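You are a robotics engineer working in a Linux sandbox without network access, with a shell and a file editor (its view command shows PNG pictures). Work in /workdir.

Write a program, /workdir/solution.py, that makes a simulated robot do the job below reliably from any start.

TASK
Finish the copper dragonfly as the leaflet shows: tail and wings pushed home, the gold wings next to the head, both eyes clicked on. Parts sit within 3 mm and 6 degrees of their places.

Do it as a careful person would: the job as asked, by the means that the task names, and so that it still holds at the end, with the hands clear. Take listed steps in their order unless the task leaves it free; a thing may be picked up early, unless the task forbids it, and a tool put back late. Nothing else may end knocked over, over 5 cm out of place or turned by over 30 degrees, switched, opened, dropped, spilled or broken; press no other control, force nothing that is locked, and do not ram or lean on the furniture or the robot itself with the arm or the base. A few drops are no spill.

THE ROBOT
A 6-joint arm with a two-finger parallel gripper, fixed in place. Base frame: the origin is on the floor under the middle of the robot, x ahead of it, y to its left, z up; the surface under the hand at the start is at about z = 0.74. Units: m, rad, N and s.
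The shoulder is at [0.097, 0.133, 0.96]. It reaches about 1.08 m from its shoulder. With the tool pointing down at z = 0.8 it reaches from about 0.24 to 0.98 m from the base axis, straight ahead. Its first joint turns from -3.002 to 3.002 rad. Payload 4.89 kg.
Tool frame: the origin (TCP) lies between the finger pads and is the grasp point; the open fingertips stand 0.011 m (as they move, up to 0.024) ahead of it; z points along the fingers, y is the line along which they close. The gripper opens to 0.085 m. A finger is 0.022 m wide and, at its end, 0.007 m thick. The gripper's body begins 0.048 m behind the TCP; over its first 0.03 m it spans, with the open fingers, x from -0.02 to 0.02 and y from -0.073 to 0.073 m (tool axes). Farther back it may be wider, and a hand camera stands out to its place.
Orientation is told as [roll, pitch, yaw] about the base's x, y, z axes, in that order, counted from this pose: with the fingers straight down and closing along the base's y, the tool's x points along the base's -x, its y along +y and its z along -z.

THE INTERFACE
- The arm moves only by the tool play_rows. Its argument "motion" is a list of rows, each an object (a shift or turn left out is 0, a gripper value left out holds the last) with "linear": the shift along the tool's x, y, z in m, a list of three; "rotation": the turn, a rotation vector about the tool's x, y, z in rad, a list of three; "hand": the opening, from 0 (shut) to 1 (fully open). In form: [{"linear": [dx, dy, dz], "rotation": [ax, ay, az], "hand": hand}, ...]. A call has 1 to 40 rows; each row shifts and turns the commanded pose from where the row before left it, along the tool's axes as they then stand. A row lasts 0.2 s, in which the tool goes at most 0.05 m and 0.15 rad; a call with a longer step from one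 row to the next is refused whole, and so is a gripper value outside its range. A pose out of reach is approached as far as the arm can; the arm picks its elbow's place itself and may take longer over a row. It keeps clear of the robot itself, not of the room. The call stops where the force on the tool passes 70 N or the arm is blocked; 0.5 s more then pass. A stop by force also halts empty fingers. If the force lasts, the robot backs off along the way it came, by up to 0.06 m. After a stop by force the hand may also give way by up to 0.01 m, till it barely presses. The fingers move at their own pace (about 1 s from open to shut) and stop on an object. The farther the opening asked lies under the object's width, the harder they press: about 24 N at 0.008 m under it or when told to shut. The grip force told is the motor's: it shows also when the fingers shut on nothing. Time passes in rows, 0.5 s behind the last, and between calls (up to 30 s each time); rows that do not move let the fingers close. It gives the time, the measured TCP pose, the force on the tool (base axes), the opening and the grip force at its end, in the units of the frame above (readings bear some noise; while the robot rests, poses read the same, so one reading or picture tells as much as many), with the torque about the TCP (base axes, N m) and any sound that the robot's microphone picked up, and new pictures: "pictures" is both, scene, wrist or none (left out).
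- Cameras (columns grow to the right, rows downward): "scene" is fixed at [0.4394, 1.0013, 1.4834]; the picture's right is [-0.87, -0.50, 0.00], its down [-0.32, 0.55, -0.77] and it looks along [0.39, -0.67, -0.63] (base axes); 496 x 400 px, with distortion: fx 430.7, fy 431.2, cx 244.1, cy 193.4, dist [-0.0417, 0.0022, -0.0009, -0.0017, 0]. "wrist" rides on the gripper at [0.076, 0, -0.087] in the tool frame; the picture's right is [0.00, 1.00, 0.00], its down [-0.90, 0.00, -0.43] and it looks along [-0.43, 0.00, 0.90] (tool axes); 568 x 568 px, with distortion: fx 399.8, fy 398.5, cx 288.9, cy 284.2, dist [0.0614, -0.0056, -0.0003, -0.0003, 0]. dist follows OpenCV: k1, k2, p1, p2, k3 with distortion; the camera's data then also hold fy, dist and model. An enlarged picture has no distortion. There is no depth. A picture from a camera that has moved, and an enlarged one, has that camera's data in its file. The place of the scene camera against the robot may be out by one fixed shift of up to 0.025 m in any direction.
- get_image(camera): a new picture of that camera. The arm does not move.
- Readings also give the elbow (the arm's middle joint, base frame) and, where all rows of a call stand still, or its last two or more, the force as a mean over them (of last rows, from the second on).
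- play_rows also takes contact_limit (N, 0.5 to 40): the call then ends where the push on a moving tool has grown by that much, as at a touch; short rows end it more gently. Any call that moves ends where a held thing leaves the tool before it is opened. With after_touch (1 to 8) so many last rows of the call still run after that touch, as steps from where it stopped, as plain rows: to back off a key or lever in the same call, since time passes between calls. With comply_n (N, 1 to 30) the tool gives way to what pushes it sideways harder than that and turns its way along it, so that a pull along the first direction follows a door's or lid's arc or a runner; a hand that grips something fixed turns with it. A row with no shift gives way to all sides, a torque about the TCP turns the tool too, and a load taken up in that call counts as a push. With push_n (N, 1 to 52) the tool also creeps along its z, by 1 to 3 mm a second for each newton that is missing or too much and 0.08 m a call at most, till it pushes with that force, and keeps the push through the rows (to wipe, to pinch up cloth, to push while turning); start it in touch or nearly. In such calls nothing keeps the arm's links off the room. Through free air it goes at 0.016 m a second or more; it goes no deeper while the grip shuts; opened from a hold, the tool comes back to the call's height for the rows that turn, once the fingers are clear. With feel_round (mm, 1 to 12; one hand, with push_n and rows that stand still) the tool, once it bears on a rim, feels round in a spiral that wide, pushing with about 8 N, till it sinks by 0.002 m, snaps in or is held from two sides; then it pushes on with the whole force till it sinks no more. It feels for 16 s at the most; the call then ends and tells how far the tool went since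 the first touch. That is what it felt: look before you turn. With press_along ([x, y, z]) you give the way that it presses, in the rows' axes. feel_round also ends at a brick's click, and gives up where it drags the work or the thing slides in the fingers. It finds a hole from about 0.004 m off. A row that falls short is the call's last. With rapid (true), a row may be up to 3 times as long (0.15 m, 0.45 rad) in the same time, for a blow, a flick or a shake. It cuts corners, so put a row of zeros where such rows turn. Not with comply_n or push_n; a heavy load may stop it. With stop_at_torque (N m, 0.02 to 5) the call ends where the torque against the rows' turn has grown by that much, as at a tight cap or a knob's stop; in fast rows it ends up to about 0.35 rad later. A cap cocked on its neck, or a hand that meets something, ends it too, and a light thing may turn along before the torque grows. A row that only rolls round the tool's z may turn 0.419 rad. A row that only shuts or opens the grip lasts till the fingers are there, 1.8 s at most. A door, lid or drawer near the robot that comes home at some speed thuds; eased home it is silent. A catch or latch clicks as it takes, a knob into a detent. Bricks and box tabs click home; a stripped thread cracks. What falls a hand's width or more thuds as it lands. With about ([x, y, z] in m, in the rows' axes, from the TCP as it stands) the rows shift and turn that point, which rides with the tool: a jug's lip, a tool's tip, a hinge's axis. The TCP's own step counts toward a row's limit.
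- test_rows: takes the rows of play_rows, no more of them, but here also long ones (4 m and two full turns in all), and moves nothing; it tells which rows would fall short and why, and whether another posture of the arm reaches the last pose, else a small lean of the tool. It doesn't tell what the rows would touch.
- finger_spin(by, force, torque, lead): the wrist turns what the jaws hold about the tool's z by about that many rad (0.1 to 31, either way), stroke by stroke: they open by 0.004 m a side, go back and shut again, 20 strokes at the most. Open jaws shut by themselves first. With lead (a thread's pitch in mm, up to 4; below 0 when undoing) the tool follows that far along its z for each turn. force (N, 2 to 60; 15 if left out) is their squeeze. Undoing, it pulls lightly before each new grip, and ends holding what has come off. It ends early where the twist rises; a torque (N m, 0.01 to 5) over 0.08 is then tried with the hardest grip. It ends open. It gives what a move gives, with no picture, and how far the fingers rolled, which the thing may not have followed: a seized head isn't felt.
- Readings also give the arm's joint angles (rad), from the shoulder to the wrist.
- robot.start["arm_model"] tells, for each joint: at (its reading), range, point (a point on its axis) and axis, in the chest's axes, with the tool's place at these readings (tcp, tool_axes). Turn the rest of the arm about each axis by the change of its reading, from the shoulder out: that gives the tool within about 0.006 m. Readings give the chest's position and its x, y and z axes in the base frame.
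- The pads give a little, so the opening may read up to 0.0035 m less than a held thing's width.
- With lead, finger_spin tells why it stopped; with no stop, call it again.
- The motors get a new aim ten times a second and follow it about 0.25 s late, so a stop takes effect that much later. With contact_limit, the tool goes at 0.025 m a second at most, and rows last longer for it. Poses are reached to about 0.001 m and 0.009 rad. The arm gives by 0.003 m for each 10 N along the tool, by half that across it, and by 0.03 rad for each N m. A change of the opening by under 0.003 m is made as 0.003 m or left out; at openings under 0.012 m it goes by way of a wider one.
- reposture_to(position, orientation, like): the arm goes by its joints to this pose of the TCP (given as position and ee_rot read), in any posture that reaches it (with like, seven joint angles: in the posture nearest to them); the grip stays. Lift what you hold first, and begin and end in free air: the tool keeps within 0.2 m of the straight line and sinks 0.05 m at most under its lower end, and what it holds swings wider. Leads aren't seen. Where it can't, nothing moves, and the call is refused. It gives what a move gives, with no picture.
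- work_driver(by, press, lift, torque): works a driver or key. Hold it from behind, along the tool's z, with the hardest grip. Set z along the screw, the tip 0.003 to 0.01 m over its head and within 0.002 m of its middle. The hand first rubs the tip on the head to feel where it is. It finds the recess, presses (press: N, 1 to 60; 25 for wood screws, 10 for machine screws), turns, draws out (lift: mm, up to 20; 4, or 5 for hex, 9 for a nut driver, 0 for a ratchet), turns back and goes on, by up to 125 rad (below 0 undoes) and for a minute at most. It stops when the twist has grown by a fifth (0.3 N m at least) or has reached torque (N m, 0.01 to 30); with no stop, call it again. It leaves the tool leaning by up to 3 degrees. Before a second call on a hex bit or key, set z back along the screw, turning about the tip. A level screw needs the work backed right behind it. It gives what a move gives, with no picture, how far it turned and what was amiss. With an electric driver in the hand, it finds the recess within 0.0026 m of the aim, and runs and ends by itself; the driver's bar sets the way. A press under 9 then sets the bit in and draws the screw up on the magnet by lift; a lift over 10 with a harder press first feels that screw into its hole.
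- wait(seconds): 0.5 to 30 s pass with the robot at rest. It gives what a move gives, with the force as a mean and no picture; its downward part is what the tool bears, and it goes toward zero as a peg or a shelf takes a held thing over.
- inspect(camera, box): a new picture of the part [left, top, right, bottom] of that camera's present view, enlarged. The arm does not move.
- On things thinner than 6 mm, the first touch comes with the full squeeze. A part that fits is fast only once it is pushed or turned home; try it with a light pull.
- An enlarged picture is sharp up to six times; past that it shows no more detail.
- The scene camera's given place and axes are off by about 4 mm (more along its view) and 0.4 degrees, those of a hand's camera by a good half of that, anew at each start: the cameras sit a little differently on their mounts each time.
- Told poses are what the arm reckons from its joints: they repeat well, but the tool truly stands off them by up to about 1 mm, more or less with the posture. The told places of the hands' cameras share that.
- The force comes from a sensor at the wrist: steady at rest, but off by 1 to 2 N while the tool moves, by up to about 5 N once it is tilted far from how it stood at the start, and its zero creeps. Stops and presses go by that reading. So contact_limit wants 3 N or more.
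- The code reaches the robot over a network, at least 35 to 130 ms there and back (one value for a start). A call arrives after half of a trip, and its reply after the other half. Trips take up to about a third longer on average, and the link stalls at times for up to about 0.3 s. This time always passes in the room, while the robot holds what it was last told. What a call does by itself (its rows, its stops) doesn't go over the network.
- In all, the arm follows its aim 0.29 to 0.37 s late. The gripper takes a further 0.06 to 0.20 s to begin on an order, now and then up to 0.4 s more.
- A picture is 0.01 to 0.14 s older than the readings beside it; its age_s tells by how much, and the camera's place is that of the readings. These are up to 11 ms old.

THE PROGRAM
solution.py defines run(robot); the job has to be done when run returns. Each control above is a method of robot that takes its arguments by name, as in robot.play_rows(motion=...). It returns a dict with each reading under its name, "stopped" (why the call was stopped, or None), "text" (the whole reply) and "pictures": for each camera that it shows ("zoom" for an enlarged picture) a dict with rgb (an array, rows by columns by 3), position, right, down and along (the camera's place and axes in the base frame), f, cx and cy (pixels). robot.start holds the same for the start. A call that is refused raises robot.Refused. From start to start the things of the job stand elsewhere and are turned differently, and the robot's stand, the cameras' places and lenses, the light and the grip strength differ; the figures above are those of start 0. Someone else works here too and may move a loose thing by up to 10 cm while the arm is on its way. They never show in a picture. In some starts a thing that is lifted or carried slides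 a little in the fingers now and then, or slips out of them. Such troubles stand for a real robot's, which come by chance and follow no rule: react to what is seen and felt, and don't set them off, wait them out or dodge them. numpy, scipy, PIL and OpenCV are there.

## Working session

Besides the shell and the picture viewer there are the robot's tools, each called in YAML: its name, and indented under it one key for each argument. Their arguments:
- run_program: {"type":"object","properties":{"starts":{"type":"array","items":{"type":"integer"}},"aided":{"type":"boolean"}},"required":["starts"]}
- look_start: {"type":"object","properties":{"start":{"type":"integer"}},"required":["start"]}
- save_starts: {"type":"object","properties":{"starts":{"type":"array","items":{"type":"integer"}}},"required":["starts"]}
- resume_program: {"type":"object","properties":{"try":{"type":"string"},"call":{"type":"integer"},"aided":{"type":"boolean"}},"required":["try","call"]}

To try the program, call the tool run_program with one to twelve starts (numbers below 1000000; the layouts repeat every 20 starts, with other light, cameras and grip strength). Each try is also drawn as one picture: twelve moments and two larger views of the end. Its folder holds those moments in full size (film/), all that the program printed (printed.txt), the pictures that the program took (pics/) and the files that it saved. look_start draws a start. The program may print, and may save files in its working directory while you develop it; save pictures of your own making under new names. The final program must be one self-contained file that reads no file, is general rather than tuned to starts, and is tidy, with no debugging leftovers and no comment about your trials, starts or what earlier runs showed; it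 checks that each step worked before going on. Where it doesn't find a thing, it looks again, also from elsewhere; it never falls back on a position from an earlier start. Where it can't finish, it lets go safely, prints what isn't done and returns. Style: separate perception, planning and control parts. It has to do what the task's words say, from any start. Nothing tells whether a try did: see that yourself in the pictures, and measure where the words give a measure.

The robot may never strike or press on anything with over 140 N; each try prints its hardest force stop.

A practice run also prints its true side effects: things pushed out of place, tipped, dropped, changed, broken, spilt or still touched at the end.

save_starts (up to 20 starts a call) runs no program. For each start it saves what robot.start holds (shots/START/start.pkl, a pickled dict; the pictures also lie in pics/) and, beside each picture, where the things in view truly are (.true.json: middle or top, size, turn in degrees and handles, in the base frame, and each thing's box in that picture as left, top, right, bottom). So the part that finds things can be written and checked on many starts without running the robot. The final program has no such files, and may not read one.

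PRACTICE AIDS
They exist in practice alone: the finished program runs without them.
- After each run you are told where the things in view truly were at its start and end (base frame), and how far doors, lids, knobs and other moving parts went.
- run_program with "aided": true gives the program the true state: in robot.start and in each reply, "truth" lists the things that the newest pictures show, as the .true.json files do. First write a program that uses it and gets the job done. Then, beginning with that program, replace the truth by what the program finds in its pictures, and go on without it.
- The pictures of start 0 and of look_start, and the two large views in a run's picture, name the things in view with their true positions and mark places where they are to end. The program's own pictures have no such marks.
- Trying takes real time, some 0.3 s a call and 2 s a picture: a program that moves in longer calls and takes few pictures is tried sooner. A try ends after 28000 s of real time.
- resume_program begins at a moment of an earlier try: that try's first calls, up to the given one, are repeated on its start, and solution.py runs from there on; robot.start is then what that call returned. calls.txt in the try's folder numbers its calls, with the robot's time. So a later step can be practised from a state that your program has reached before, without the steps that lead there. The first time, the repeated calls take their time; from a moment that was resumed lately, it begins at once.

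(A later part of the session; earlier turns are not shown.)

run_program:
  starts: [4]

```text
start 4: the program ran to its end; ended at 295 s after 156 calls; force stops 0; side effects: none; picture: runs/014_start4/film.png
truly, at the start (base frame, m): dragonfly body middle [0.756, -0.017, 0.817], turned -107.0 degrees; narrow gold wing middle [0.522, 0.256, 0.774], turned 93.0 degrees; narrow gold wing middle [0.651, -0.217, 0.774], turned -96.0 degrees; broad green wing middle [0.607, 0.252, 0.774], turned 93.0 degrees; broad green wing middle [0.736, -0.219, 0.774], turned -96.0 degrees; jointed tail middle [0.821, -0.23, 0.774], turned -96.0 degrees; dragonfly head middle [0.701, 0.235, 0.772], turned -78.0 degrees; bead eye middle [0.624, -0.066, 0.748], turned 16.0 degrees; bead eye middle [0.569, -0.068, 0.748], turned 30.0 degrees; tail board middle [0.734, -0.221, 0.757], turned -96.0 degrees
truly, at the end (base frame, m): dragonfly body middle [0.756, -0.017, 0.817], turned -107.0 degrees; narrow gold wing middle [0.522, 0.256, 0.774], turned 93.0 degrees; narrow gold wing middle [0.651, -0.217, 0.774], turned -96.0 degrees; broad green wing middle [0.607, 0.252, 0.774], turned 93.0 degrees; broad green wing middle [0.608, -0.421, 0.744], turned -1.0 degrees; jointed tail middle [0.85, -0.044, 0.899], turned -16.0 degrees; dragonfly head middle [0.701, 0.235, 0.772], turned -78.0 degrees; bead eye middle [0.624, -0.066, 0.748], turned 16.0 degrees; bead eye middle [0.569, -0.068, 0.748], turned 30.0 degrees; tail board middle [0.734, -0.221, 0.757], turned -96.0 degrees
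[137] Looking again, as the left green wing does not go in.
[138] Looking again, as a move was cut short (stopped in row 1: the force on the tool changed by as much as was asked; the commanded pose now lies on the row's line, as far along as the tool got).
[139] Looking again, as a move was cut short (stopped in row 1: the force on the tool changed by as much as was asked; the commanded pose now lies on the row's line, as far along as the tool got).
[140] Looking again, as a move was cut short (stopped in row 1: the force on the tool changed by as much as was asked; the commanded pose now lies on the row's line, as far along as the tool got).
[141] Looking again, as a move was cut short (stopped in row 1: the force on the tool changed by as much as was asked; the commanded pose now lies on the row's line, as far along as the tool got).
[142] Looking again, as a move was cut short (stopped in row 1: the force on the tool changed by as much as was asked; the commanded pose now lies on the row's line, as far along as the tool got).
[143] Looking again, as a move was cut short (stopped in row 2: the force on the tool changed by as much as was asked; the commanded pose now lies on the row's line, as far along as the tool got).
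[155] lay_down  
[156] Not done: left green wing, right green wing, left gold wing, right gold wing, head, left eye, right eye.
pictures 50 real 317 cpu 30
```

```bash
cd /workdir && wc -l src/*.py dev/*.py && ls runs && ls runs/014_start4 | head -100
```

```text
   167 src/10_geometry.py
   253 src/20_kit.py
   220 src/30_fit.py
   135 src/40_survey.py
    75 src/45_scene.py
   193 src/50_plan.py
   159 src/60_moves.py
   118 src/70_arm.py
   193 src/75_scout.py
   227 src/80_job.py
    63 dev/base.py
     6 dev/dump.py
    20 dev/e1.py
    44 dev/e2.py
    17 dev/e3.py
    37 dev/e4.py
    74 dev/e5.py
    75 dev/e5b.py
     8 dev/e6.py
    17 dev/f_body.py
    21 dev/f_hand.py
    44 dev/f_parts.py
    64 dev/f_parts2.py
    74 dev/hooks.py
    11 dev/mont.py
    40 dev/off.py
    85 dev/shapefit.py
    25 dev/t1.py
    16 dev/t2.py
    21 dev/t3.py
    25 dev/t4.py
    27 dev/t5.py
    18 dev/t6.py
  2572 total
002_start1
003_start0
004_start0
004_start2
005_start0
006_start0
007_start0
008_start1
008_start10
008_start2
008_start3
008_start4
008_start5
008_start6
008_start7
008_start8
008_start9
009_start11
009_start12
009_start13
009_start14
009_start15
009_start16
009_start17
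009_start18
009_start19
010_start0
011_start0
012_start0
013_start0
014_start4
calls.txt
film
film.png
log.txt
o015_fb.jpg
o023_fp.jpg
o027_fp.jpg
o031_fp.jpg
o033_fp.jpg
o035_fp.jpg
o039_fp.jpg
o043_fp.jpg
o045_fp.jpg
o047_fp.jpg
o051_fp.jpg
o053_fp.jpg
o055_fp.jpg
o059_fp.jpg
o061_fp.jpg
o063_tp.jpg
o067_tp.jpg
o075_th.jpg
o077_tb.jpg
o078_th.jpg
o082_tb.jpg
o082_th.jpg
o091_tb.jpg
o091_tftail.jpg
o093_tp.jpg
o097_tp.jpg
o102_th.jpg
o104_tb.jpg
o105_th.jpg
o109_tb.jpg
o109_th.jpg
o116_tb.jpg
o116_th.jpg
o121_tb.jpg
o121_th.jpg
o126_tb.jpg
o126_th.jpg
o133_tb.jpg
o133_th.jpg
o146_th.jpg
o152_fp.jpg
pics
printed.txt
solution.py
views.pkl
```

```bash
cd /workdir && cat src/10_geometry.py src/20_kit.py
```

```text
"""Assembles the copper dragonfly: tail, green wings, gold wings, head, eyes.

The file has five parts: geometry, the kit's shapes, perception, planning and control.
A pose is a 4x4 matrix; lengths are in metres, except that shapes are drawn in millimetres.
"""
import copy
import itertools
from dataclasses import dataclass, replace
from functools import cached_property, lru_cache

import cv2
import numpy as np
from scipy.spatial import ConvexHull
from scipy.spatial.transform import Rotation

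# ======================================================================================
# Geometry
# ======================================================================================

MM = 1e-3
DEG = np.pi / 180
X, Y, Z = np.eye(3)


def unit(v):
    v = np.asarray(v, float)
    return v / np.maximum(np.linalg.norm(v, axis=-1, keepdims=True), 1e-12)


def wrap(angle):
    return (angle + np.pi) % (2 * np.pi) - np.pi


def frame(position=(0, 0, 0), axes=np.eye(3)):
    pose = np.eye(4)
    pose[:3, :3], pose[:3, 3] = axes, position
    return pose


def turn(rotvec):
    return frame(axes=cv2.Rodrigues(np.asarray(rotvec, float))[0])


def twist(six):
    """The pose that a shift and a rotation vector stand for."""
    return frame(six[:3]) @ turn(six[3:6])


def inv(pose):
    return frame(-pose[:3, :3].T @ pose[:3, 3], pose[:3, :3].T)


def rigid(pose):
    """The pose rid of the rounding errors that long chains of products gather."""
    return frame(pose[:3, 3], Rotation.from_matrix(pose[:3, :3]).as_matrix())


def apply(pose, points):
    return np.asarray(points, float) @ pose[:3, :3].T + pose[:3, 3]


def distance(a, b):
    return np.linalg.norm(a[:3, 3] - b[:3, 3])


def rotvec_of(pose):
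    return Rotation.from_matrix(pose[:3, :3]).as_rotvec()


def heading(v):
    return np.arctan2(v[1], v[0])


def swing(a, b):
    """The least turn that brings direction a onto direction b."""
    axis = np.cross(a, b)
    return turn(unit(axis) * np.arctan2(np.linalg.norm(axis), np.dot(a, b)))


class Shape:
    """A rigid thing made of convex solids, each given by its corners in millimetres."""

    def __init__(self, solids, crease=50 * DEG):
        self.solids = [np.asarray(s, float) * MM for s in solids]
        self.corners = np.vstack(self.solids)
        self.middle = (self.corners.min(0) + self.corners.max(0)) / 2
        self.centres = np.array([solid.mean(0) for solid in self.solids])
        self.radii = np.array([np.linalg.norm(solid - solid.mean(0), axis=1).max() for solid in self.solids])
        self.planes, ends, sides = [], [], []
        first = 0
        for corners in self.solids:
            hull = ConvexHull(corners)
            self.planes.append(np.unique(hull.equations.round(7), axis=0))
            for face, slot in zip(*np.nonzero(hull.neighbors > np.arange(hull.nsimplex)[:, None])):
                pair = hull.equations[[face, hull.neighbors[face, slot]]]
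                if pair[0, :3] @ pair[1, :3] < 1 - 1e-7:
                    ends.append(np.delete(hull.simplices[face], slot) + first)
                    sides.append(pair)
            first += len(corners)
        self.ends, self.sides = np.array(ends), np.array(sides)
        self.sharp = (self.sides[:, 0, :3] * self.sides[:, 1, :3]).sum(1) < np.cos(crease)

    def hides(self, eye, points, margin=-0.08 * MM):
        """Which of the points the shape, grown by the margin, screens from the eye."""
        hidden = np.zeros(len(points), bool)
        towards = self.centres - eye
        passes_by = (towards ** 2).sum(1) - (unit(points - eye) @ towards.T) ** 2
        for planes in itertools.compress(self.planes, (passes_by < (self.radii + 2 * MM) ** 2).any(0)):
            near = points @ planes[:, :3].T + planes[:, 3] - margin
            far = planes[:, :3] @ eye + planes[:, 3] - margin
            with np.errstate(divide="ignore", invalid="ignore"):
                cut = near / (near - far)
            enter = np.where(near > 0, np.where(far > 0, 2, cut), 0).max(1)
            leave = np.where((near <= 0) & (far > 0), cut, 1).min(1)
            hidden |= enter < leave
        return hidden

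    def sample_edges(self, eye, step):
        """Evenly spaced places (edge, fraction along it) on the outlines and creases."""
        front = self.sides[..., :3] @ eye + self.sides[..., 3] > 0
        edges = np.flatnonzero((front[:, 0] != front[:, 1]) | (front.all(1) & self.sharp))
        a, b = self.corners[self.ends[edges].T]
        length = np.linalg.norm(np.cross(b - a, unit(a - eye)), axis=1) + 1e-9
        total = np.cumsum(length)
        along = np.arange(step / 2, total[-1], step)
        which = np.searchsorted(total, along)
        return edges[which], 1 - (total[which] - along) / length[which]

    def outline(self, eye, step):
        """Points on the edges that the eye sees, and their directions."""
        edges, fraction = self.sample_edges(eye, step)
        a, b = self.corners[self.ends[edges].T]
        points = a + (b - a) * fraction[:, None]
        seen = ~self.hides(eye, points)
        return points[seen], unit(b - a)[seen]


def screened(things, eye, points, margin=0.4 * MM):
    """Which of the points any of the things, pairs of a shape and a pose, hides from the eye."""
    hidden = np.zeros(len(points), bool)
    for shape, pose in things:
        hidden |= shape.hides(apply(inv(pose), eye), apply(inv(pose), points), margin)
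    return hidden


def box(xs, ys, zs):
    """A box from three spans; a single number is a width centred on zero."""
    spans = [s if np.ndim(s) else (-s / 2, s / 2) for s in (xs, ys, zs)]
    return np.array(list(itertools.product(*spans)), float)


def round_box(xs, ys, zs, radius):
    corners = box(xs, ys, zs)
    core = corners - radius * np.sign(corners - corners.mean(0))
    rays = unit([d for d in itertools.product((-1, 0, 1), repeat=3) if any(d)])
    return (core[:, None] + radius * rays).reshape(-1, 3)


def lathe(profile, axis=2, sides=24):
    """A solid of revolution about the x (0) or z (2) axis, from (height, radius) pairs."""
    angles = np.arange(sides) * 2 * np.pi / sides
    points = [(r * np.cos(a), r * np.sin(a), h) for h, r in profile for a in angles]
    return np.roll(points, (axis + 1) % 3, axis=1)


def prism(outline, zs):
    return np.array([(x, y, z) for x, y in outline for z in zs], float)


# ======================================================================================
# The kit and the hand
# ======================================================================================

TABLE_HEIGHT = 0.74
BODY_HEIGHT = 140 * MM
STONE_HEIGHT = 44 * MM
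BOARD_HEIGHT = 18 * MM
RACK_HEIGHT = 34 * MM
FULL_GAP = 85 * MM


def socket(x, y, z, azimuth, rise):
    """A socket's mouth on the body; its x axis points out of the hole."""
    return frame(np.array([x, y, z]) * MM) @ turn(Z * azimuth * DEG) @ turn(-Y * rise * DEG)


# The body's frame lies on the thorax's axis over the middle of the stone, x toward the head.
TAIL_SEAT = socket(-49.2, 0, 7.55, 180, 16)
REAR_SEATS = [socket(-17.4, side * 30.05, 9.6, side * 105, 18) for side in (1, -1)]
FRONT_SEATS = [socket(16.3, side * 30.33, 9.6, side * 79, 18) for side in (1, -1)]
HEAD_SEAT = frame((46 * MM, 0, -7 * MM)) @ turn(Z * 90 * DEG)
EYE_SEATS = [frame((side * 13.5 * MM, 0, 23 * MM)) for side in (1, -1)]  # in the head's frame

WING_SOCKETS = [apply(seat, box((-24, 0), 15, 10) * MM) / MM for seat in REAR_SEATS + FRONT_SEATS]
BODY = Shape(WING_SOCKETS + [
    apply(TAIL_SEAT, lathe([(-22, 7.75), (-0.5, 7.75), (0, 7.25)], 0, 36) * MM) / MM,
    np.vstack([box((42.5, 49.5), 7, (-7, 3.5)), box((43.5, 48.5), 5, (5,))]),
    round_box((23, 53), 10, (-13, -7), 0.7),
    lathe([(-28, 9), (-18, 11.4), (5, 12.5), (22, 11.5), (30, 7)], 0)])
STONE = Shape([round_box(120, 150, (-140, -96), 3)])
BODY_BULK = Shape(WING_SOCKETS + [
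    apply(TAIL_SEAT, box((-22, 0), 15.5, 15.5) * MM) / MM,
    box((42.5, 49.5), 7, (-7, 5)), box((23, 53), 10, (-13, -7)),
    lathe([(-28, 10), (5, 13.5), (22, 12.5), (30, 7.5)], 0, 8),
    box((-30, 20), 110, (-96, -25)), box(24, 24, (-25, 0)), box(120, 150, (-140, -96))])

# The leaflet's frame lies in the middle of the sheet's lower edge; the sheet leans toward +x.
SHEET = Shape([np.vstack([box((0, 1), 420, (0,)), box((133, 134), 420, (265,))])])
LEAFLET_BULK = Shape([np.vstack([box((-4, 200), 430, (0,)), box((126, 175), 440, (278,))])])

# A board's frame lies on the table under its middle, with the gold wing's rack toward -y.
BOARD = Shape([box(170, 235, (0, 18))])


def board_bulk(side):
    """A board with its posts; the wings on it point toward +x (side 1) or -x (side -1)."""
    posts = [box((-52, -37), (y - 5, y + 5), (18, 29)) for y in (-82, 3)]
    posts += [box((14, 24), (y - 16, y + 16), (18, 32)) for y in (-82, 3)]
    if side > 0:
        posts += [box((x - 5, x + 5), (74, 102), (18, 35)) for x in (-42, 45)]
    else:
        posts += [box((-42, -34), (83, 91), (18, 33))]
    return Shape([solid * (side, 1, 1) for solid in posts + [box(170, 235, (0, 18))]])


def wing_shape(length, half_widths):
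    """A wing: origin at the shoulder, the tab along -x, the blade along +x."""
    stations = 25 + (length - 25) * np.array([0, .1, .2, .3, .4, .5, .6, .7, .8, .88, .95, 1])
    blade = [(x, side * w) for x, w in zip(stations, half_widths) for side in (1, -1)]
    return Shape([np.vstack([box((-18.5, 0), 9, 4), box((-20,), 7, 2)]),
                  round_box((0, 26), 12, 9, 1), prism(blade, (-0.4, 0.4))])


def tail_shape():
    """The tail: origin at the shoulder, the pin along -x, the beads along +x."""
    solids = [lathe([(-20.4, 2.8), (-18.5, 4), (0, 4)], 0)]
    for bead in range(8):
        x, r = 14.5 * bead, 7.8 - 0.41 * bead
        end = [(x + 12, r), (x + 14.5, 0.79 * r)] if bead < 7 else [(x + 10, r), (119.6, 1.7)]
        solids.append(lathe([(x, 0.84 * r), (x + 3, r)] + end, 0))
    return Shape(solids)


def head_shape():
    """The head: origin under the collar, the eye pins side by side along x."""
    angles = np.arange(32) * np.pi / 16
    ring = np.c_[np.cos(angles), np.sin(angles)]
    ring = np.sign(ring) * np.abs(ring) ** 0.79
    layers = [(17.8, 8.5, 12.5), (24.1, 11.5, 16), (24.1, 11.5, 21), (22, 10.5, 23)]
    pin = lathe([(22, 2.6), (27.9, 2.6), (29, 1.9)], sides=16)
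    return Shape([lathe([(0, 11), (15, 11)], sides=32),
                  np.vstack([prism(ring * (a, b), (z,)) for a, b, z in layers]),
                  pin + 13.5 * X, pin - 13.5 * X], crease=42 * DEG)


def fingertip(gap):
    """How far the fingertips stand ahead of the TCP at this opening."""
    return np.sqrt((57 * MM) ** 2 - (gap / 2 - 6 * MM) ** 2) - 32.8 * MM


def finger_shape(gap):
    half, tip = gap / 2 / MM, fingertip(gap) / MM
    finger = [box(22, (half, half + 7), (tip - 38, tip)),
              box(16, (half + 6, half + 14), (tip - 40, tip - 6)),
              np.vstack([box(30, (half, half + 20), (tip - 37,)),
                         box(40, (half, half + 36), (tip - 48,)), box(40, (5, 76), (-70,))])]
    return Shape([solid * (1, side, 1) for solid in finger for side in (1, -1)])


@lru_cache(maxsize=64)
def hand_spheres(gap):
    """Rows of x, y, z and radius that cover the hand, with room to spare behind the fingers."""
    half, tip = gap / 2 / MM, fingertip(gap) / MM
    side = [(x, half + 3.5, tip - 3.5 - z, 3.5) for x in (-7.5, -2.5, 2.5, 7.5) for z in range(0, 36, 5)]
    side += [(0, half + 7, tip - z, 9) for z in (17, 26, 35)]
    side += [(x, y, z, 17) for x in (-8, 8)
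             for y, z in np.linspace((half + 19, tip - 50), (57 + half / 8, -70), 4)]
    side += [(0, 22, -68, 26), (0, 22, -92, 30)]
    middle = [(82, 0, -101, 28), (52, 0, -113, 16)] + [(0, 0, z, 46) for z in range(-120, -290, -24)]
    return np.vstack([side, np.array(side) * (1, -1, 1, 1), middle]) * MM


@dataclass(eq=False)
class Grasp:
    tool: np.ndarray  # the tool's pose in the part's frame
    width: float
    cost: float = 0.0
    lean: float = 0.0


def grasps(point, width, overlap, spins, leans, cost=0.0):
    """Grasps from above on a point of a part, leaning about the line along which the jaws close.

    The lowest corner of the pads reaches `overlap` past the point. Millimetres and degrees.
    """
    found = []
    for spin, lean in itertools.product(spins, np.array(leans) * DEG):
        from_side, from_tip = 11, overlap
        if 0 < abs(lean) < 60 * DEG:
            sine, cosine = abs(np.sin(lean)), np.cos(lean)
            from_side = np.clip(overlap * (1 - 0.55 * cosine) / sine, 3, 11)
            from_tip = (overlap - from_side * sine) / cosine
        tool = (frame(np.array(point) * MM) @ turn(Z * spin * DEG) @ turn(Y * (np.pi + lean))
                @ frame((np.sign(lean) * (11 - from_side) * MM, 0, from_tip * MM - fingertip(width * MM))))
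        found.append(Grasp(tool, width * MM, cost, lean))
    return found


@dataclass(eq=False)
class Kind:
    name: str
    colour: str
    shape: Shape
    bulk: Shape        # a plain outer form, for keeping clear of it
    symmetries: list   # turns that leave it looking and fitting the same
    rests: list        # the ways it can lie on a level surface at z = 0, the handiest first
    grasps: list
    axis: np.ndarray   # the way it comes off its seat
    depth: float       # how far it travels from first meeting its seat until it is home
    racked: bool = False
    snaps: bool = False

    @cached_property
    def size(self):
        return np.linalg.norm(np.ptp(self.shape.corners, axis=0))

    @cached_property
    def skin(self):
        """Points spread over the edges of its bulk."""
        points = np.vstack([np.linspace(a, b, int(np.linalg.norm(b - a) / 0.012) + 2)
                            for a, b in self.bulk.corners[self.bulk.ends]])
        return points[np.unique(np.floor(points / 0.009), axis=0, return_index=True)[1]]


def spins_about(axis, count):
    return [turn(axis * 2 * np.pi * k / count) for k in range(count)]


def resting(shape, rotvec):
    pose = turn(np.array(rotvec) * DEG)
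    return frame(-Z * apply(pose, shape.corners)[:, 2].min()) @ pose


def either_way(*angles):
    return [0, *angles, *(-angle for angle in angles)]


def wing_kind(name, colour, length, half_widths):
    shape, half = wing_shape(length, half_widths), max(half_widths)
    blade = [(x, side * w) for x, w in ((26, 7), (55, half), (length - 15, half), (length, 8)) for side in (1, -1)]
    bulk = Shape([box((-20, 0), 9, 4), box((0, 26), 12, 9), prism(blade, (-2, 2))])
    by_block = (grasps((13, 0, 0), 12, 10, (0,), either_way(10, 20))
                + grasps((13, 0, 0), 12, 10, (180,), either_way(10, 20), cost=0.3)
                + grasps((13, 0, 0), 12, 2.5, (0,), either_way(10, 20, 35), cost=0.4)
                + grasps((13, 0, 0), 12, 2.5, (180,), either_way(10, 20, 35), cost=0.7))
    return Kind(name, colour, shape, bulk, spins_about(X, 2), [resting(shape, (0, 1, 0))],
                by_block, X, 20 * MM, racked=True)


def tail_kind():
    shape = tail_shape()
    bulk = Shape([lathe([(-20, 4), (0, 4)], 0, 8), lathe([(0, 8), (120, 5)], 0, 8)])
    by_beads = (grasps((29, 0, 0), 14.6, 10, (0,), either_way(12, 24, 36))
                + grasps((29, 0, 0), 14.6, 10, (180,), either_way(12, 24, 36), cost=0.3)
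                + grasps((29, 0, 0), 14.6, 4.5, (0, 180), either_way(18, 36), cost=0.6)
                + grasps((48, 0, 0), 13.6, 4.5, (0, 180), either_way(24), cost=0.9))
    return Kind("tail", "copper", shape, bulk, spins_about(X, 24), [resting(shape, (0, 1.6, 0))],
                by_beads, X, 20 * MM, racked=True)


def head_kind():
    shape = head_shape()
    plate = [(sx * x, sy * y) for x, y in ((24.3, 5), (15, 11.5)) for sx in (1, -1) for sy in (1, -1)]
    bulk = Shape([lathe([(0, 11.5), (13, 11.5)], sides=8), prism(plate, (13, 23)), box(32, 5, (23, 29))])
    by_sides = (grasps((0, 0, 18.5), 23, 11, (0,), either_way(12, 24, 36))
                + grasps((0, 0, 18.5), 23, 2, (0,), either_way(12, 24), cost=1))
    by_ends = (grasps((0, 0, 18.5), 49, 9, (90,), either_way(15, 30, 43, 55), cost=0.1)
               + grasps((0, 0, 18.5), 49, 4, (90,), either_way(70, 87, 110, 122, 145), cost=0.4))
    by_collar = grasps((0, 0, -1), 22, 4, 90 + np.array(either_way(18, 32)), (90, -90), cost=1)
    return Kind("head", "copper", shape, bulk, spins_about(Z, 2),
                [resting(shape, (tilt, 0, 0)) for tilt in (0, 87, 145)], by_sides + by_ends + by_collar, Z, 12 * MM)


def eye_kind():
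    shape = Shape([lathe([(0, 8.5), (9.3, 8.5), (13.4, 7.05), (15.9, 3.6), (16.5, 0.5)], sides=32)])
    by_side = (grasps((0, 0, 6), 17, 3, (0,), either_way(12, 24))
               + grasps((0, 0, 6), 17, 3, (0,), (40, -40, 55, -55, 90, -90), cost=0.2))
    return Kind("eye", "blue", shape, Shape([lathe([(0, 8.8), (16.5, 8.8)], sides=12)]), spins_about(Z, 24),
                [resting(shape, (tilt, 0, 0)) for tilt in (0, 90)], by_side, Z, 6 * MM, snaps=True)


GREEN_WING = wing_kind("green wing", "green", 115, (6.6, 10.9, 14.5, 17.4, 19.5, 20.8, 21, 20, 17.4, 13.8, 9.2, 3))
GOLD_WING = wing_kind("gold wing", "gold", 130, (4.9, 8.7, 11.7, 13.9, 15.1, 15.5, 15.1, 14, 11.9, 9.4, 6.4, 2.3))
TAIL, HEAD, EYE = tail_kind(), head_kind(), eye_kind()


@dataclass(eq=False)
class Step:
    name: str
    kind: Kind
    seat: np.ndarray   # in the frame of the part that it goes on
    on: "Step" = None  # the step that fitted that part; None for the body


HEAD_STEP = Step("head", HEAD, HEAD_SEAT)
STEPS = [Step("tail", TAIL, TAIL_SEAT),
         Step("left green wing", GREEN_WING, REAR_SEATS[0]), Step("right green wing", GREEN_WING, REAR_SEATS[1]),
         Step("left gold wing", GOLD_WING, FRONT_SEATS[0]), Step("right gold wing", GOLD_WING, FRONT_SEATS[1]),
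         HEAD_STEP,
         Step("left eye", EYE, EYE_SEATS[0], HEAD_STEP), Step("right eye", EYE, EYE_SEATS[1], HEAD_STEP)]


@dataclass(eq=False)
class Part:
    kind: Kind
    pose: np.ndarray

    @property
    def middle(self):
        return apply(self.pose, self.kind.shape.middle)
```

```bash
cd /workdir && cat src/70_arm.py src/80_job.py
```

```text
# ======================================================================================
# Control
# ======================================================================================

class Arm:
    """The robot's calls, in terms of poses in the base frame."""

    TOOL_DOWN = np.diag([-1.0, 1.0, -1.0])

    def __init__(self, robot):
        self.robot = robot
        self.held = None  # the part in the hand, its pose in the tool's frame
        self.heard = ""
        self.read(robot.start)
        self.aim = self.tool
        self.lens = robot.start["pictures"]["wrist"]
        self.told_mount = inv(self.tool) @ camera_pose(self.lens)
        self.mount_error = np.eye(4)

    @property
    def mount(self):
        return self.told_mount @ self.mount_error

    @property
    def load(self):
        hand = hand_spheres(round(self.gap, 3))
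        if self.held is None:
            return hand
        skin = apply(self.held.pose, self.held.kind.skin)
        return np.vstack([hand, np.c_[skin, np.zeros(len(skin))]])

    @property
    def in_hand(self):
        """The shapes that ride in front of the camera, with their poses in the tool's frame."""
        return [(finger_shape(self.gap), np.eye(4))] + ([(self.held.kind.shape, self.held.pose)] if self.held else [])

    def read(self, reply):
        axes = Rotation.from_euler("xyz", reply["ee_rot"]).as_matrix() @ self.TOOL_DOWN
        self.tool = frame(reply["position"], axes)
        self.force, self.gap = np.array(reply["wrist_force"]), reply["finger_gap"]
        self.heard += "".join(line for line in reply.get("text", "").splitlines() if line.startswith("heard"))
        return reply

    def play(self, rows, **options):
        reply = self.read(self.robot.play_rows(motion=rows, **options))
        if reply["stopped"]:
            self.aim = self.tool
        if self.held and ("left the tool" in (reply["stopped"] or "") or self.gap < 3 * MM):
            name, self.held = self.held.kind.name, None
            raise Trouble(f"the {name} slipped out of the fingers")
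        return reply["stopped"]

    def follow(self, path, **options):
        """Takes the tool through the poses; tells why the robot stopped early, if it did."""
        poses = [self.aim]
        for pose in map(rigid, path):
            if not np.allclose(pose, poses[-1], atol=1e-6):
                poses += straight(poses[-1], pose, 0.048, 0.145)[:-1] + [pose]
        steps = [inv(a) @ b for a, b in zip(poses, poses[1:])]
        rows = [{"linear": step[:3, 3].tolist(), "rotation": rotvec_of(step).tolist()} for step in steps]
        for first in range(0, len(rows), 40):
            self.aim = poses[min(first + 40, len(rows))]
            stopped = self.play(rows[first:first + 40], **options)
            if stopped:
                return stopped
        return None

    def travel(self, path, **options):
        stopped = self.follow(path, **options)
        if stopped or distance(self.aim, self.tool) > 0.01:
            raise Trouble(f"a move was cut short ({stopped})")

    def go(self, space, goal):
        """Goes over everything to the goal, feeling its way down."""
        up, across, down = space.route(self.aim, goal, self.load)
        high = sum(space.altitude(pose, self.load) > Space.SKY for pose in down)
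        self.travel(up + across + down[:high])
        self.travel(down[high:], contact_limit=6)

    def slide(self, goal, stride=0.015, **options):
        return self.follow(straight(self.aim, goal, stride), **options)

    def settle(self, goal, point):
        """In free air, goes to the goal and nudges the given point of the tool right onto its place."""
        self.travel(straight(self.aim, goal, 0.005), contact_limit=6)
        for _ in range(3):
            miss = apply(goal, point) - apply(self.tool, point)
            if np.linalg.norm(miss) < 0.5 * MM:
                break
            self.follow([frame(0.7 * miss) @ self.aim])

    def grip(self, gap):
        self.play([{"hand": float(np.clip(gap / FULL_GAP, 0, 1))}])

    def release(self, opening):
        self.held = None
        self.grip(opening)

    def view(self, picture):
        return View(picture, self.mount_error, [(shape, self.tool @ pose) for shape, pose in self.in_hand])

    def look(self):
        return self.view(self.robot.get_image(camera="wrist")["pictures"]["wrist"])

    def look_at(self, points, margin):
        """An enlarged view of the points and a margin around them."""
        seen = apply(inv(self.tool @ self.mount), np.atleast_2d(points))
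        depth = np.maximum(seen[:, 2:], 0.03)
        pixels = seen[:, :2] / depth * self.lens["f"] + (self.lens["cx"], self.lens["cy"])
        width = min(self.lens["rgb"].shape[:2])
        pad = margin / depth * self.lens["f"]
        low, high = np.clip([(pixels - pad).min(0), (pixels + pad).max(0)], 0, width)
        side = int(np.clip((high - low).max(), width / 6, width))
        left, top = map(int, np.clip((low + high - side) / 2, 0, width - side))
        reply = self.robot.inspect(camera="wrist", box=[left, top, left + side, top + side])
        return self.view(reply["pictures"]["zoom"])


class Job:
    """Works through the leaflet's steps, checking each and starting over from what it sees."""

    HOME = 1.3 * MM   # a part that stands off its seat by less is home
    SETBACKS = 7      # how many are borne in one step

    def __init__(self, robot):
        self.arm, self.scene = Arm(robot), Scene()
        self.planner = Planner(Kinematics(robot.start), self.scene)
        self.scout = Scout(self.arm, self.scene, self.planner)
        self.snapped = set()
        self.in_doubt = True

    # ---- Taking and laying down ----

    def close_on(self, part, hold, space):
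        """Brings the open hand onto a part, correcting by a last look from close by, and grips it."""
        arm = self.arm
        arm.grip(hold.opening)
        arm.go(space, backed(hold.tool, HOVER))
        part.pose = hold.pose
        self.scout.track_part(part, arm.look_at(apply(part.pose, part.kind.skin), 0.015))
        tool = part.pose @ hold.grasp.tool
        arm.settle(backed(tool, 0.022), Z * 0.02)
        arm.slide(backed(arm.aim, -0.022), 2.5 * MM, contact_limit=4)
        if distance(arm.tool, tool) > 3.5 * MM:
            raise Trouble(f"the fingers met something on the way to the {part.kind.name}")
        arm.grip(0)
        if abs(arm.gap - hold.grasp.width) > 3 * MM:
            arm.grip(hold.opening)
            raise Trouble(f"the fingers did not close on the {part.kind.name} as they should")
        in_hand = inv(arm.tool) @ part.pose
        arm.held = Part(part.kind, rigid(frame(-Y * (in_hand @ hold.grasp.tool)[1, 3]) @ in_hand))

    def take(self, move):
        arm, part = self.arm, move.part
        self.scout.track_part(part, self.scout.part_view(apply(part.pose, part.kind.skin), 0, 1.35, 0.02))
        self.close_on(part, move.pick, self.planner.space())
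        self.scene.loose.remove(part)
        arm.travel(straight(arm.aim, frame(Z * LIFT) @ arm.aim, 0.008))
        self.scout.look_in_hand()

    def let_go(self, opening):
        self.arm.release(opening)
        self.arm.travel(straight(self.arm.aim, backed(self.arm.aim, HOVER), 0.005), contact_limit=5)

    def lay_down(self, hold):
        """Lowers the held part until it touches, and lets go."""
        arm, kind = self.arm, self.arm.held.kind
        arm.go(self.planner.space(), frame(Z * LIFT) @ hold.pose @ inv(arm.held.pose))
        self.scout.look_in_hand()
        tool = hold.pose @ inv(arm.held.pose)
        arm.travel(straight(arm.aim, frame(Z * 0.006) @ tool, 0.005), contact_limit=5)
        if not arm.slide(frame(-Z * 0.03) @ tool, MM, contact_limit=3):
            raise Trouble(f"there is no table under the {kind.name}")
        self.let_go(hold.opening)
        if not self.scout.find_part(kind, apply(hold.pose, kind.shape.middle)):
            raise Trouble(f"the {kind.name} did not stay where it was laid")

    # ---- Fitting ----

    def present_grasp(self):
        return Grasp(inv(self.arm.held.pose), round(self.arm.gap, 3))

    def seat_hold(self, step):
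        grasp = self.present_grasp()
        return seat_holds(self.planner.space(step), step.kind, self.scene.seat_of(step), [grasp]).get(grasp)

    def standing_off(self, step, pose):
        return apply(inv(self.scene.seat_of(step)), pose[:3, 3]) @ step.kind.axis

    def push(self, step):
        """Pushes the held part along its seat's axis until it resists; tells how far off it stands."""
        arm, kind = self.arm, step.kind
        axis = self.scene.seat_of(step)[:3, :3] @ kind.axis
        way = self.standing_off(step, arm.tool @ arm.held.pose) + 0.012
        arm.heard = ""
        arm.slide(frame(-axis * way) @ arm.aim, MM, contact_limit=17 if kind.snaps else 7)
        if kind.snaps and "snap" in arm.heard:
            self.snapped.add(step)
            return 0.0
        if kind.snaps:
            self.scout.look_in_hand()
        return self.standing_off(step, arm.tool @ arm.held.pose)

    def insert(self, step):
        """Brings the held part to its seat and pushes it home."""
        arm, scene, scout, kind = self.arm, self.scene, self.scout, step.kind
        hold = self.seat_hold(step)
        if hold:
            scout.sight_seat(step, hold.tool)
            scout.look_in_hand()
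            hold = self.seat_hold(step)
        if not hold:
            return self.lay_down(self.planner.resting_hold(kind, self.present_grasp()))
        symmetry = inv(scene.seat_of(step)) @ hold.pose

        def before_seat(gap, aside=(0, 0)):
            shift = kind.axis * (kind.depth + gap) + (aside[0] * Y + aside[1] * np.cross(kind.axis, Y)) * MM
            return scene.seat_of(step) @ symmetry @ frame(shift) @ inv(arm.held.pose)

        arm.go(self.planner.space(), before_seat(RUN_UP))
        for aside in ((0, 0), (0, 1.5), (0, -1.5), (1.5, 0), (-1.5, 0)):
            arm.travel(straight(arm.aim, before_seat(8 * MM), 0.005), contact_limit=6)
            view = scout.look_in_hand(apply(scene.body, BODY.centres))
            scout.track_body(view, SURE)
            arm.settle(before_seat(4 * MM, aside), apply(arm.held.pose, -kind.axis * kind.depth * kind.racked))
            if self.push(step) < kind.depth / 2:
                scene.fitted[step] = inv(scene.body) @ scene.seat_of(step)
                return self.let_go(hold.opening)
        raise Trouble(f"the {step.name} does not go in")

    def push_again(self, step):
        """Takes hold of a part that stands off its seat and pushes it on."""
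        part, space = Part(step.kind, self.scene.pose_of(step)), self.planner.space(step)
        holds = find_holds(space, part.kind, part.pose, np.zeros(3), part.kind.grasps)
        if not holds:
            raise Trouble(f"the {step.name} is out of the fingers' reach")
        hold = min(holds.values(), key=lambda hold: hold.cost)
        self.close_on(part, hold, self.planner.space())
        self.push(step)
        self.let_go(hold.opening)

    def press(self, step):
        """Presses on top of an eye with the shut fingers."""
        arm, space = self.arm, self.planner.space(step)
        top = apply(self.scene.pose_of(step), Z * step.kind.shape.corners[:, 2].max())
        tools = [frame(top) @ spin @ turn(Y * (np.pi + lean * DEG)) @ frame((np.sign(lean) * 0.006, 0, -fingertip(0)))
                 for lean in either_way(12, 24) for spin in spins_about(Z, 12)]
        tool = next((tool for tool in tools if min(space.clearance(frame(Z * height) @ tool, hand_spheres(0))
                                                   for height in (-0.001, 0.03)) > 4 * MM), None)
        if tool is None:
            raise Trouble(f"the {step.name} is out of the fingers' reach")
        arm.grip(0)
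        arm.go(self.planner.space(), frame(Z * 0.012) @ tool)
        if arm.slide(frame(-Z * 0.02) @ tool, MM, contact_limit=24):
            self.snapped.add(step)
        arm.travel([frame(Z * 0.025) @ tool])

    # ---- The whole job ----

    def is_done(self, step):
        return (step in self.scene.fitted and self.standing_off(step, self.scene.pose_of(step)) < self.HOME
                and (step in self.snapped or not step.kind.snaps))

    def open_steps(self):
        return [step for step in STEPS if not self.is_done(step)]

    def make_way(self):
        """Moves out the small parts that the wings would make hard to reach."""
        for kind in (HEAD, EYE):
            for _ in range(2):
                move = next((move for move in self.planner.moves(kind, early=True) if move.stopover), None)
                if move is None:
                    break
                self.take(move)
                self.lay_down(move.stopover)

    def advance(self, step):
        if step in self.scene.fitted:
            (self.press if step.kind.snaps else self.push_again)(step)
        else:
            if not self.arm.held:
                moves = self.planner.moves(step.kind)
                if not moves or moves[0].pick is None:
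                    raise Trouble(f"the {step.name} is {'out of reach' if moves else 'not to be seen'}")
                self.take(moves[0])
                if moves[0].stopover:
                    return self.lay_down(moves[0].stopover)
            self.insert(step)
        if step in self.scene.fitted:
            last = step is STEPS[-1] or not self.open_steps()
            self.scout.inspect([other for other in STEPS if other in self.scene.fitted
                                and (last or other.kind.axis @ step.kind.axis > 0)])

    def start_over(self):
        """Finds out anew how everything stands."""
        arm = self.arm
        self.rise()
        if not arm.held:
            arm.grip(FULL_GAP)
        self.scout.take_stock()
        self.scout.inspect([step for step in STEPS if step in self.scene.fitted])
        if arm.held and (arm.held.kind is not self.open_steps()[0].kind or self.open_steps()[0] in self.scene.fitted):
            self.lay_down(self.planner.resting_hold(arm.held.kind, self.present_grasp()))
        if not arm.held and any(step.kind.racked for step in self.open_steps()):
            self.make_way()

    def rise(self):
        arm, space = self.arm, self.planner.space()
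        way = space.way_up(arm.aim, arm.load, Space.SKY + 0.04, 0.003)
        arm.travel(way or straight(arm.aim, backed(arm.aim, HOVER)), contact_limit=8)

    def work(self):
        setbacks = dict.fromkeys(STEPS, 0)
        while self.in_doubt or self.open_steps():
            step = (self.open_steps() or STEPS)[0]
            setbacks[step] += 1
            if setbacks[step] > self.SETBACKS:
                return
            try:
                if self.in_doubt:
                    self.start_over()
                    self.in_doubt = False
                if self.open_steps():
                    self.advance(self.open_steps()[0])
            except Trouble as trouble:
                print(f"Looking again, as {trouble}.")
                self.in_doubt = True

    def finish(self):
        try:
            if self.arm.held:
                self.lay_down(self.planner.resting_hold(self.arm.held.kind, self.present_grasp()))
            self.rise()
        except Trouble as trouble:
            print(f"Stopping here, as {trouble}.")
        left = [step.name for step in self.open_steps()]
        print("Not done: " + ", ".join(left) + "." if left else "The dragonfly is finished.")


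def run(robot):
    job = Job(robot)
    job.work()
    job.finish()
```

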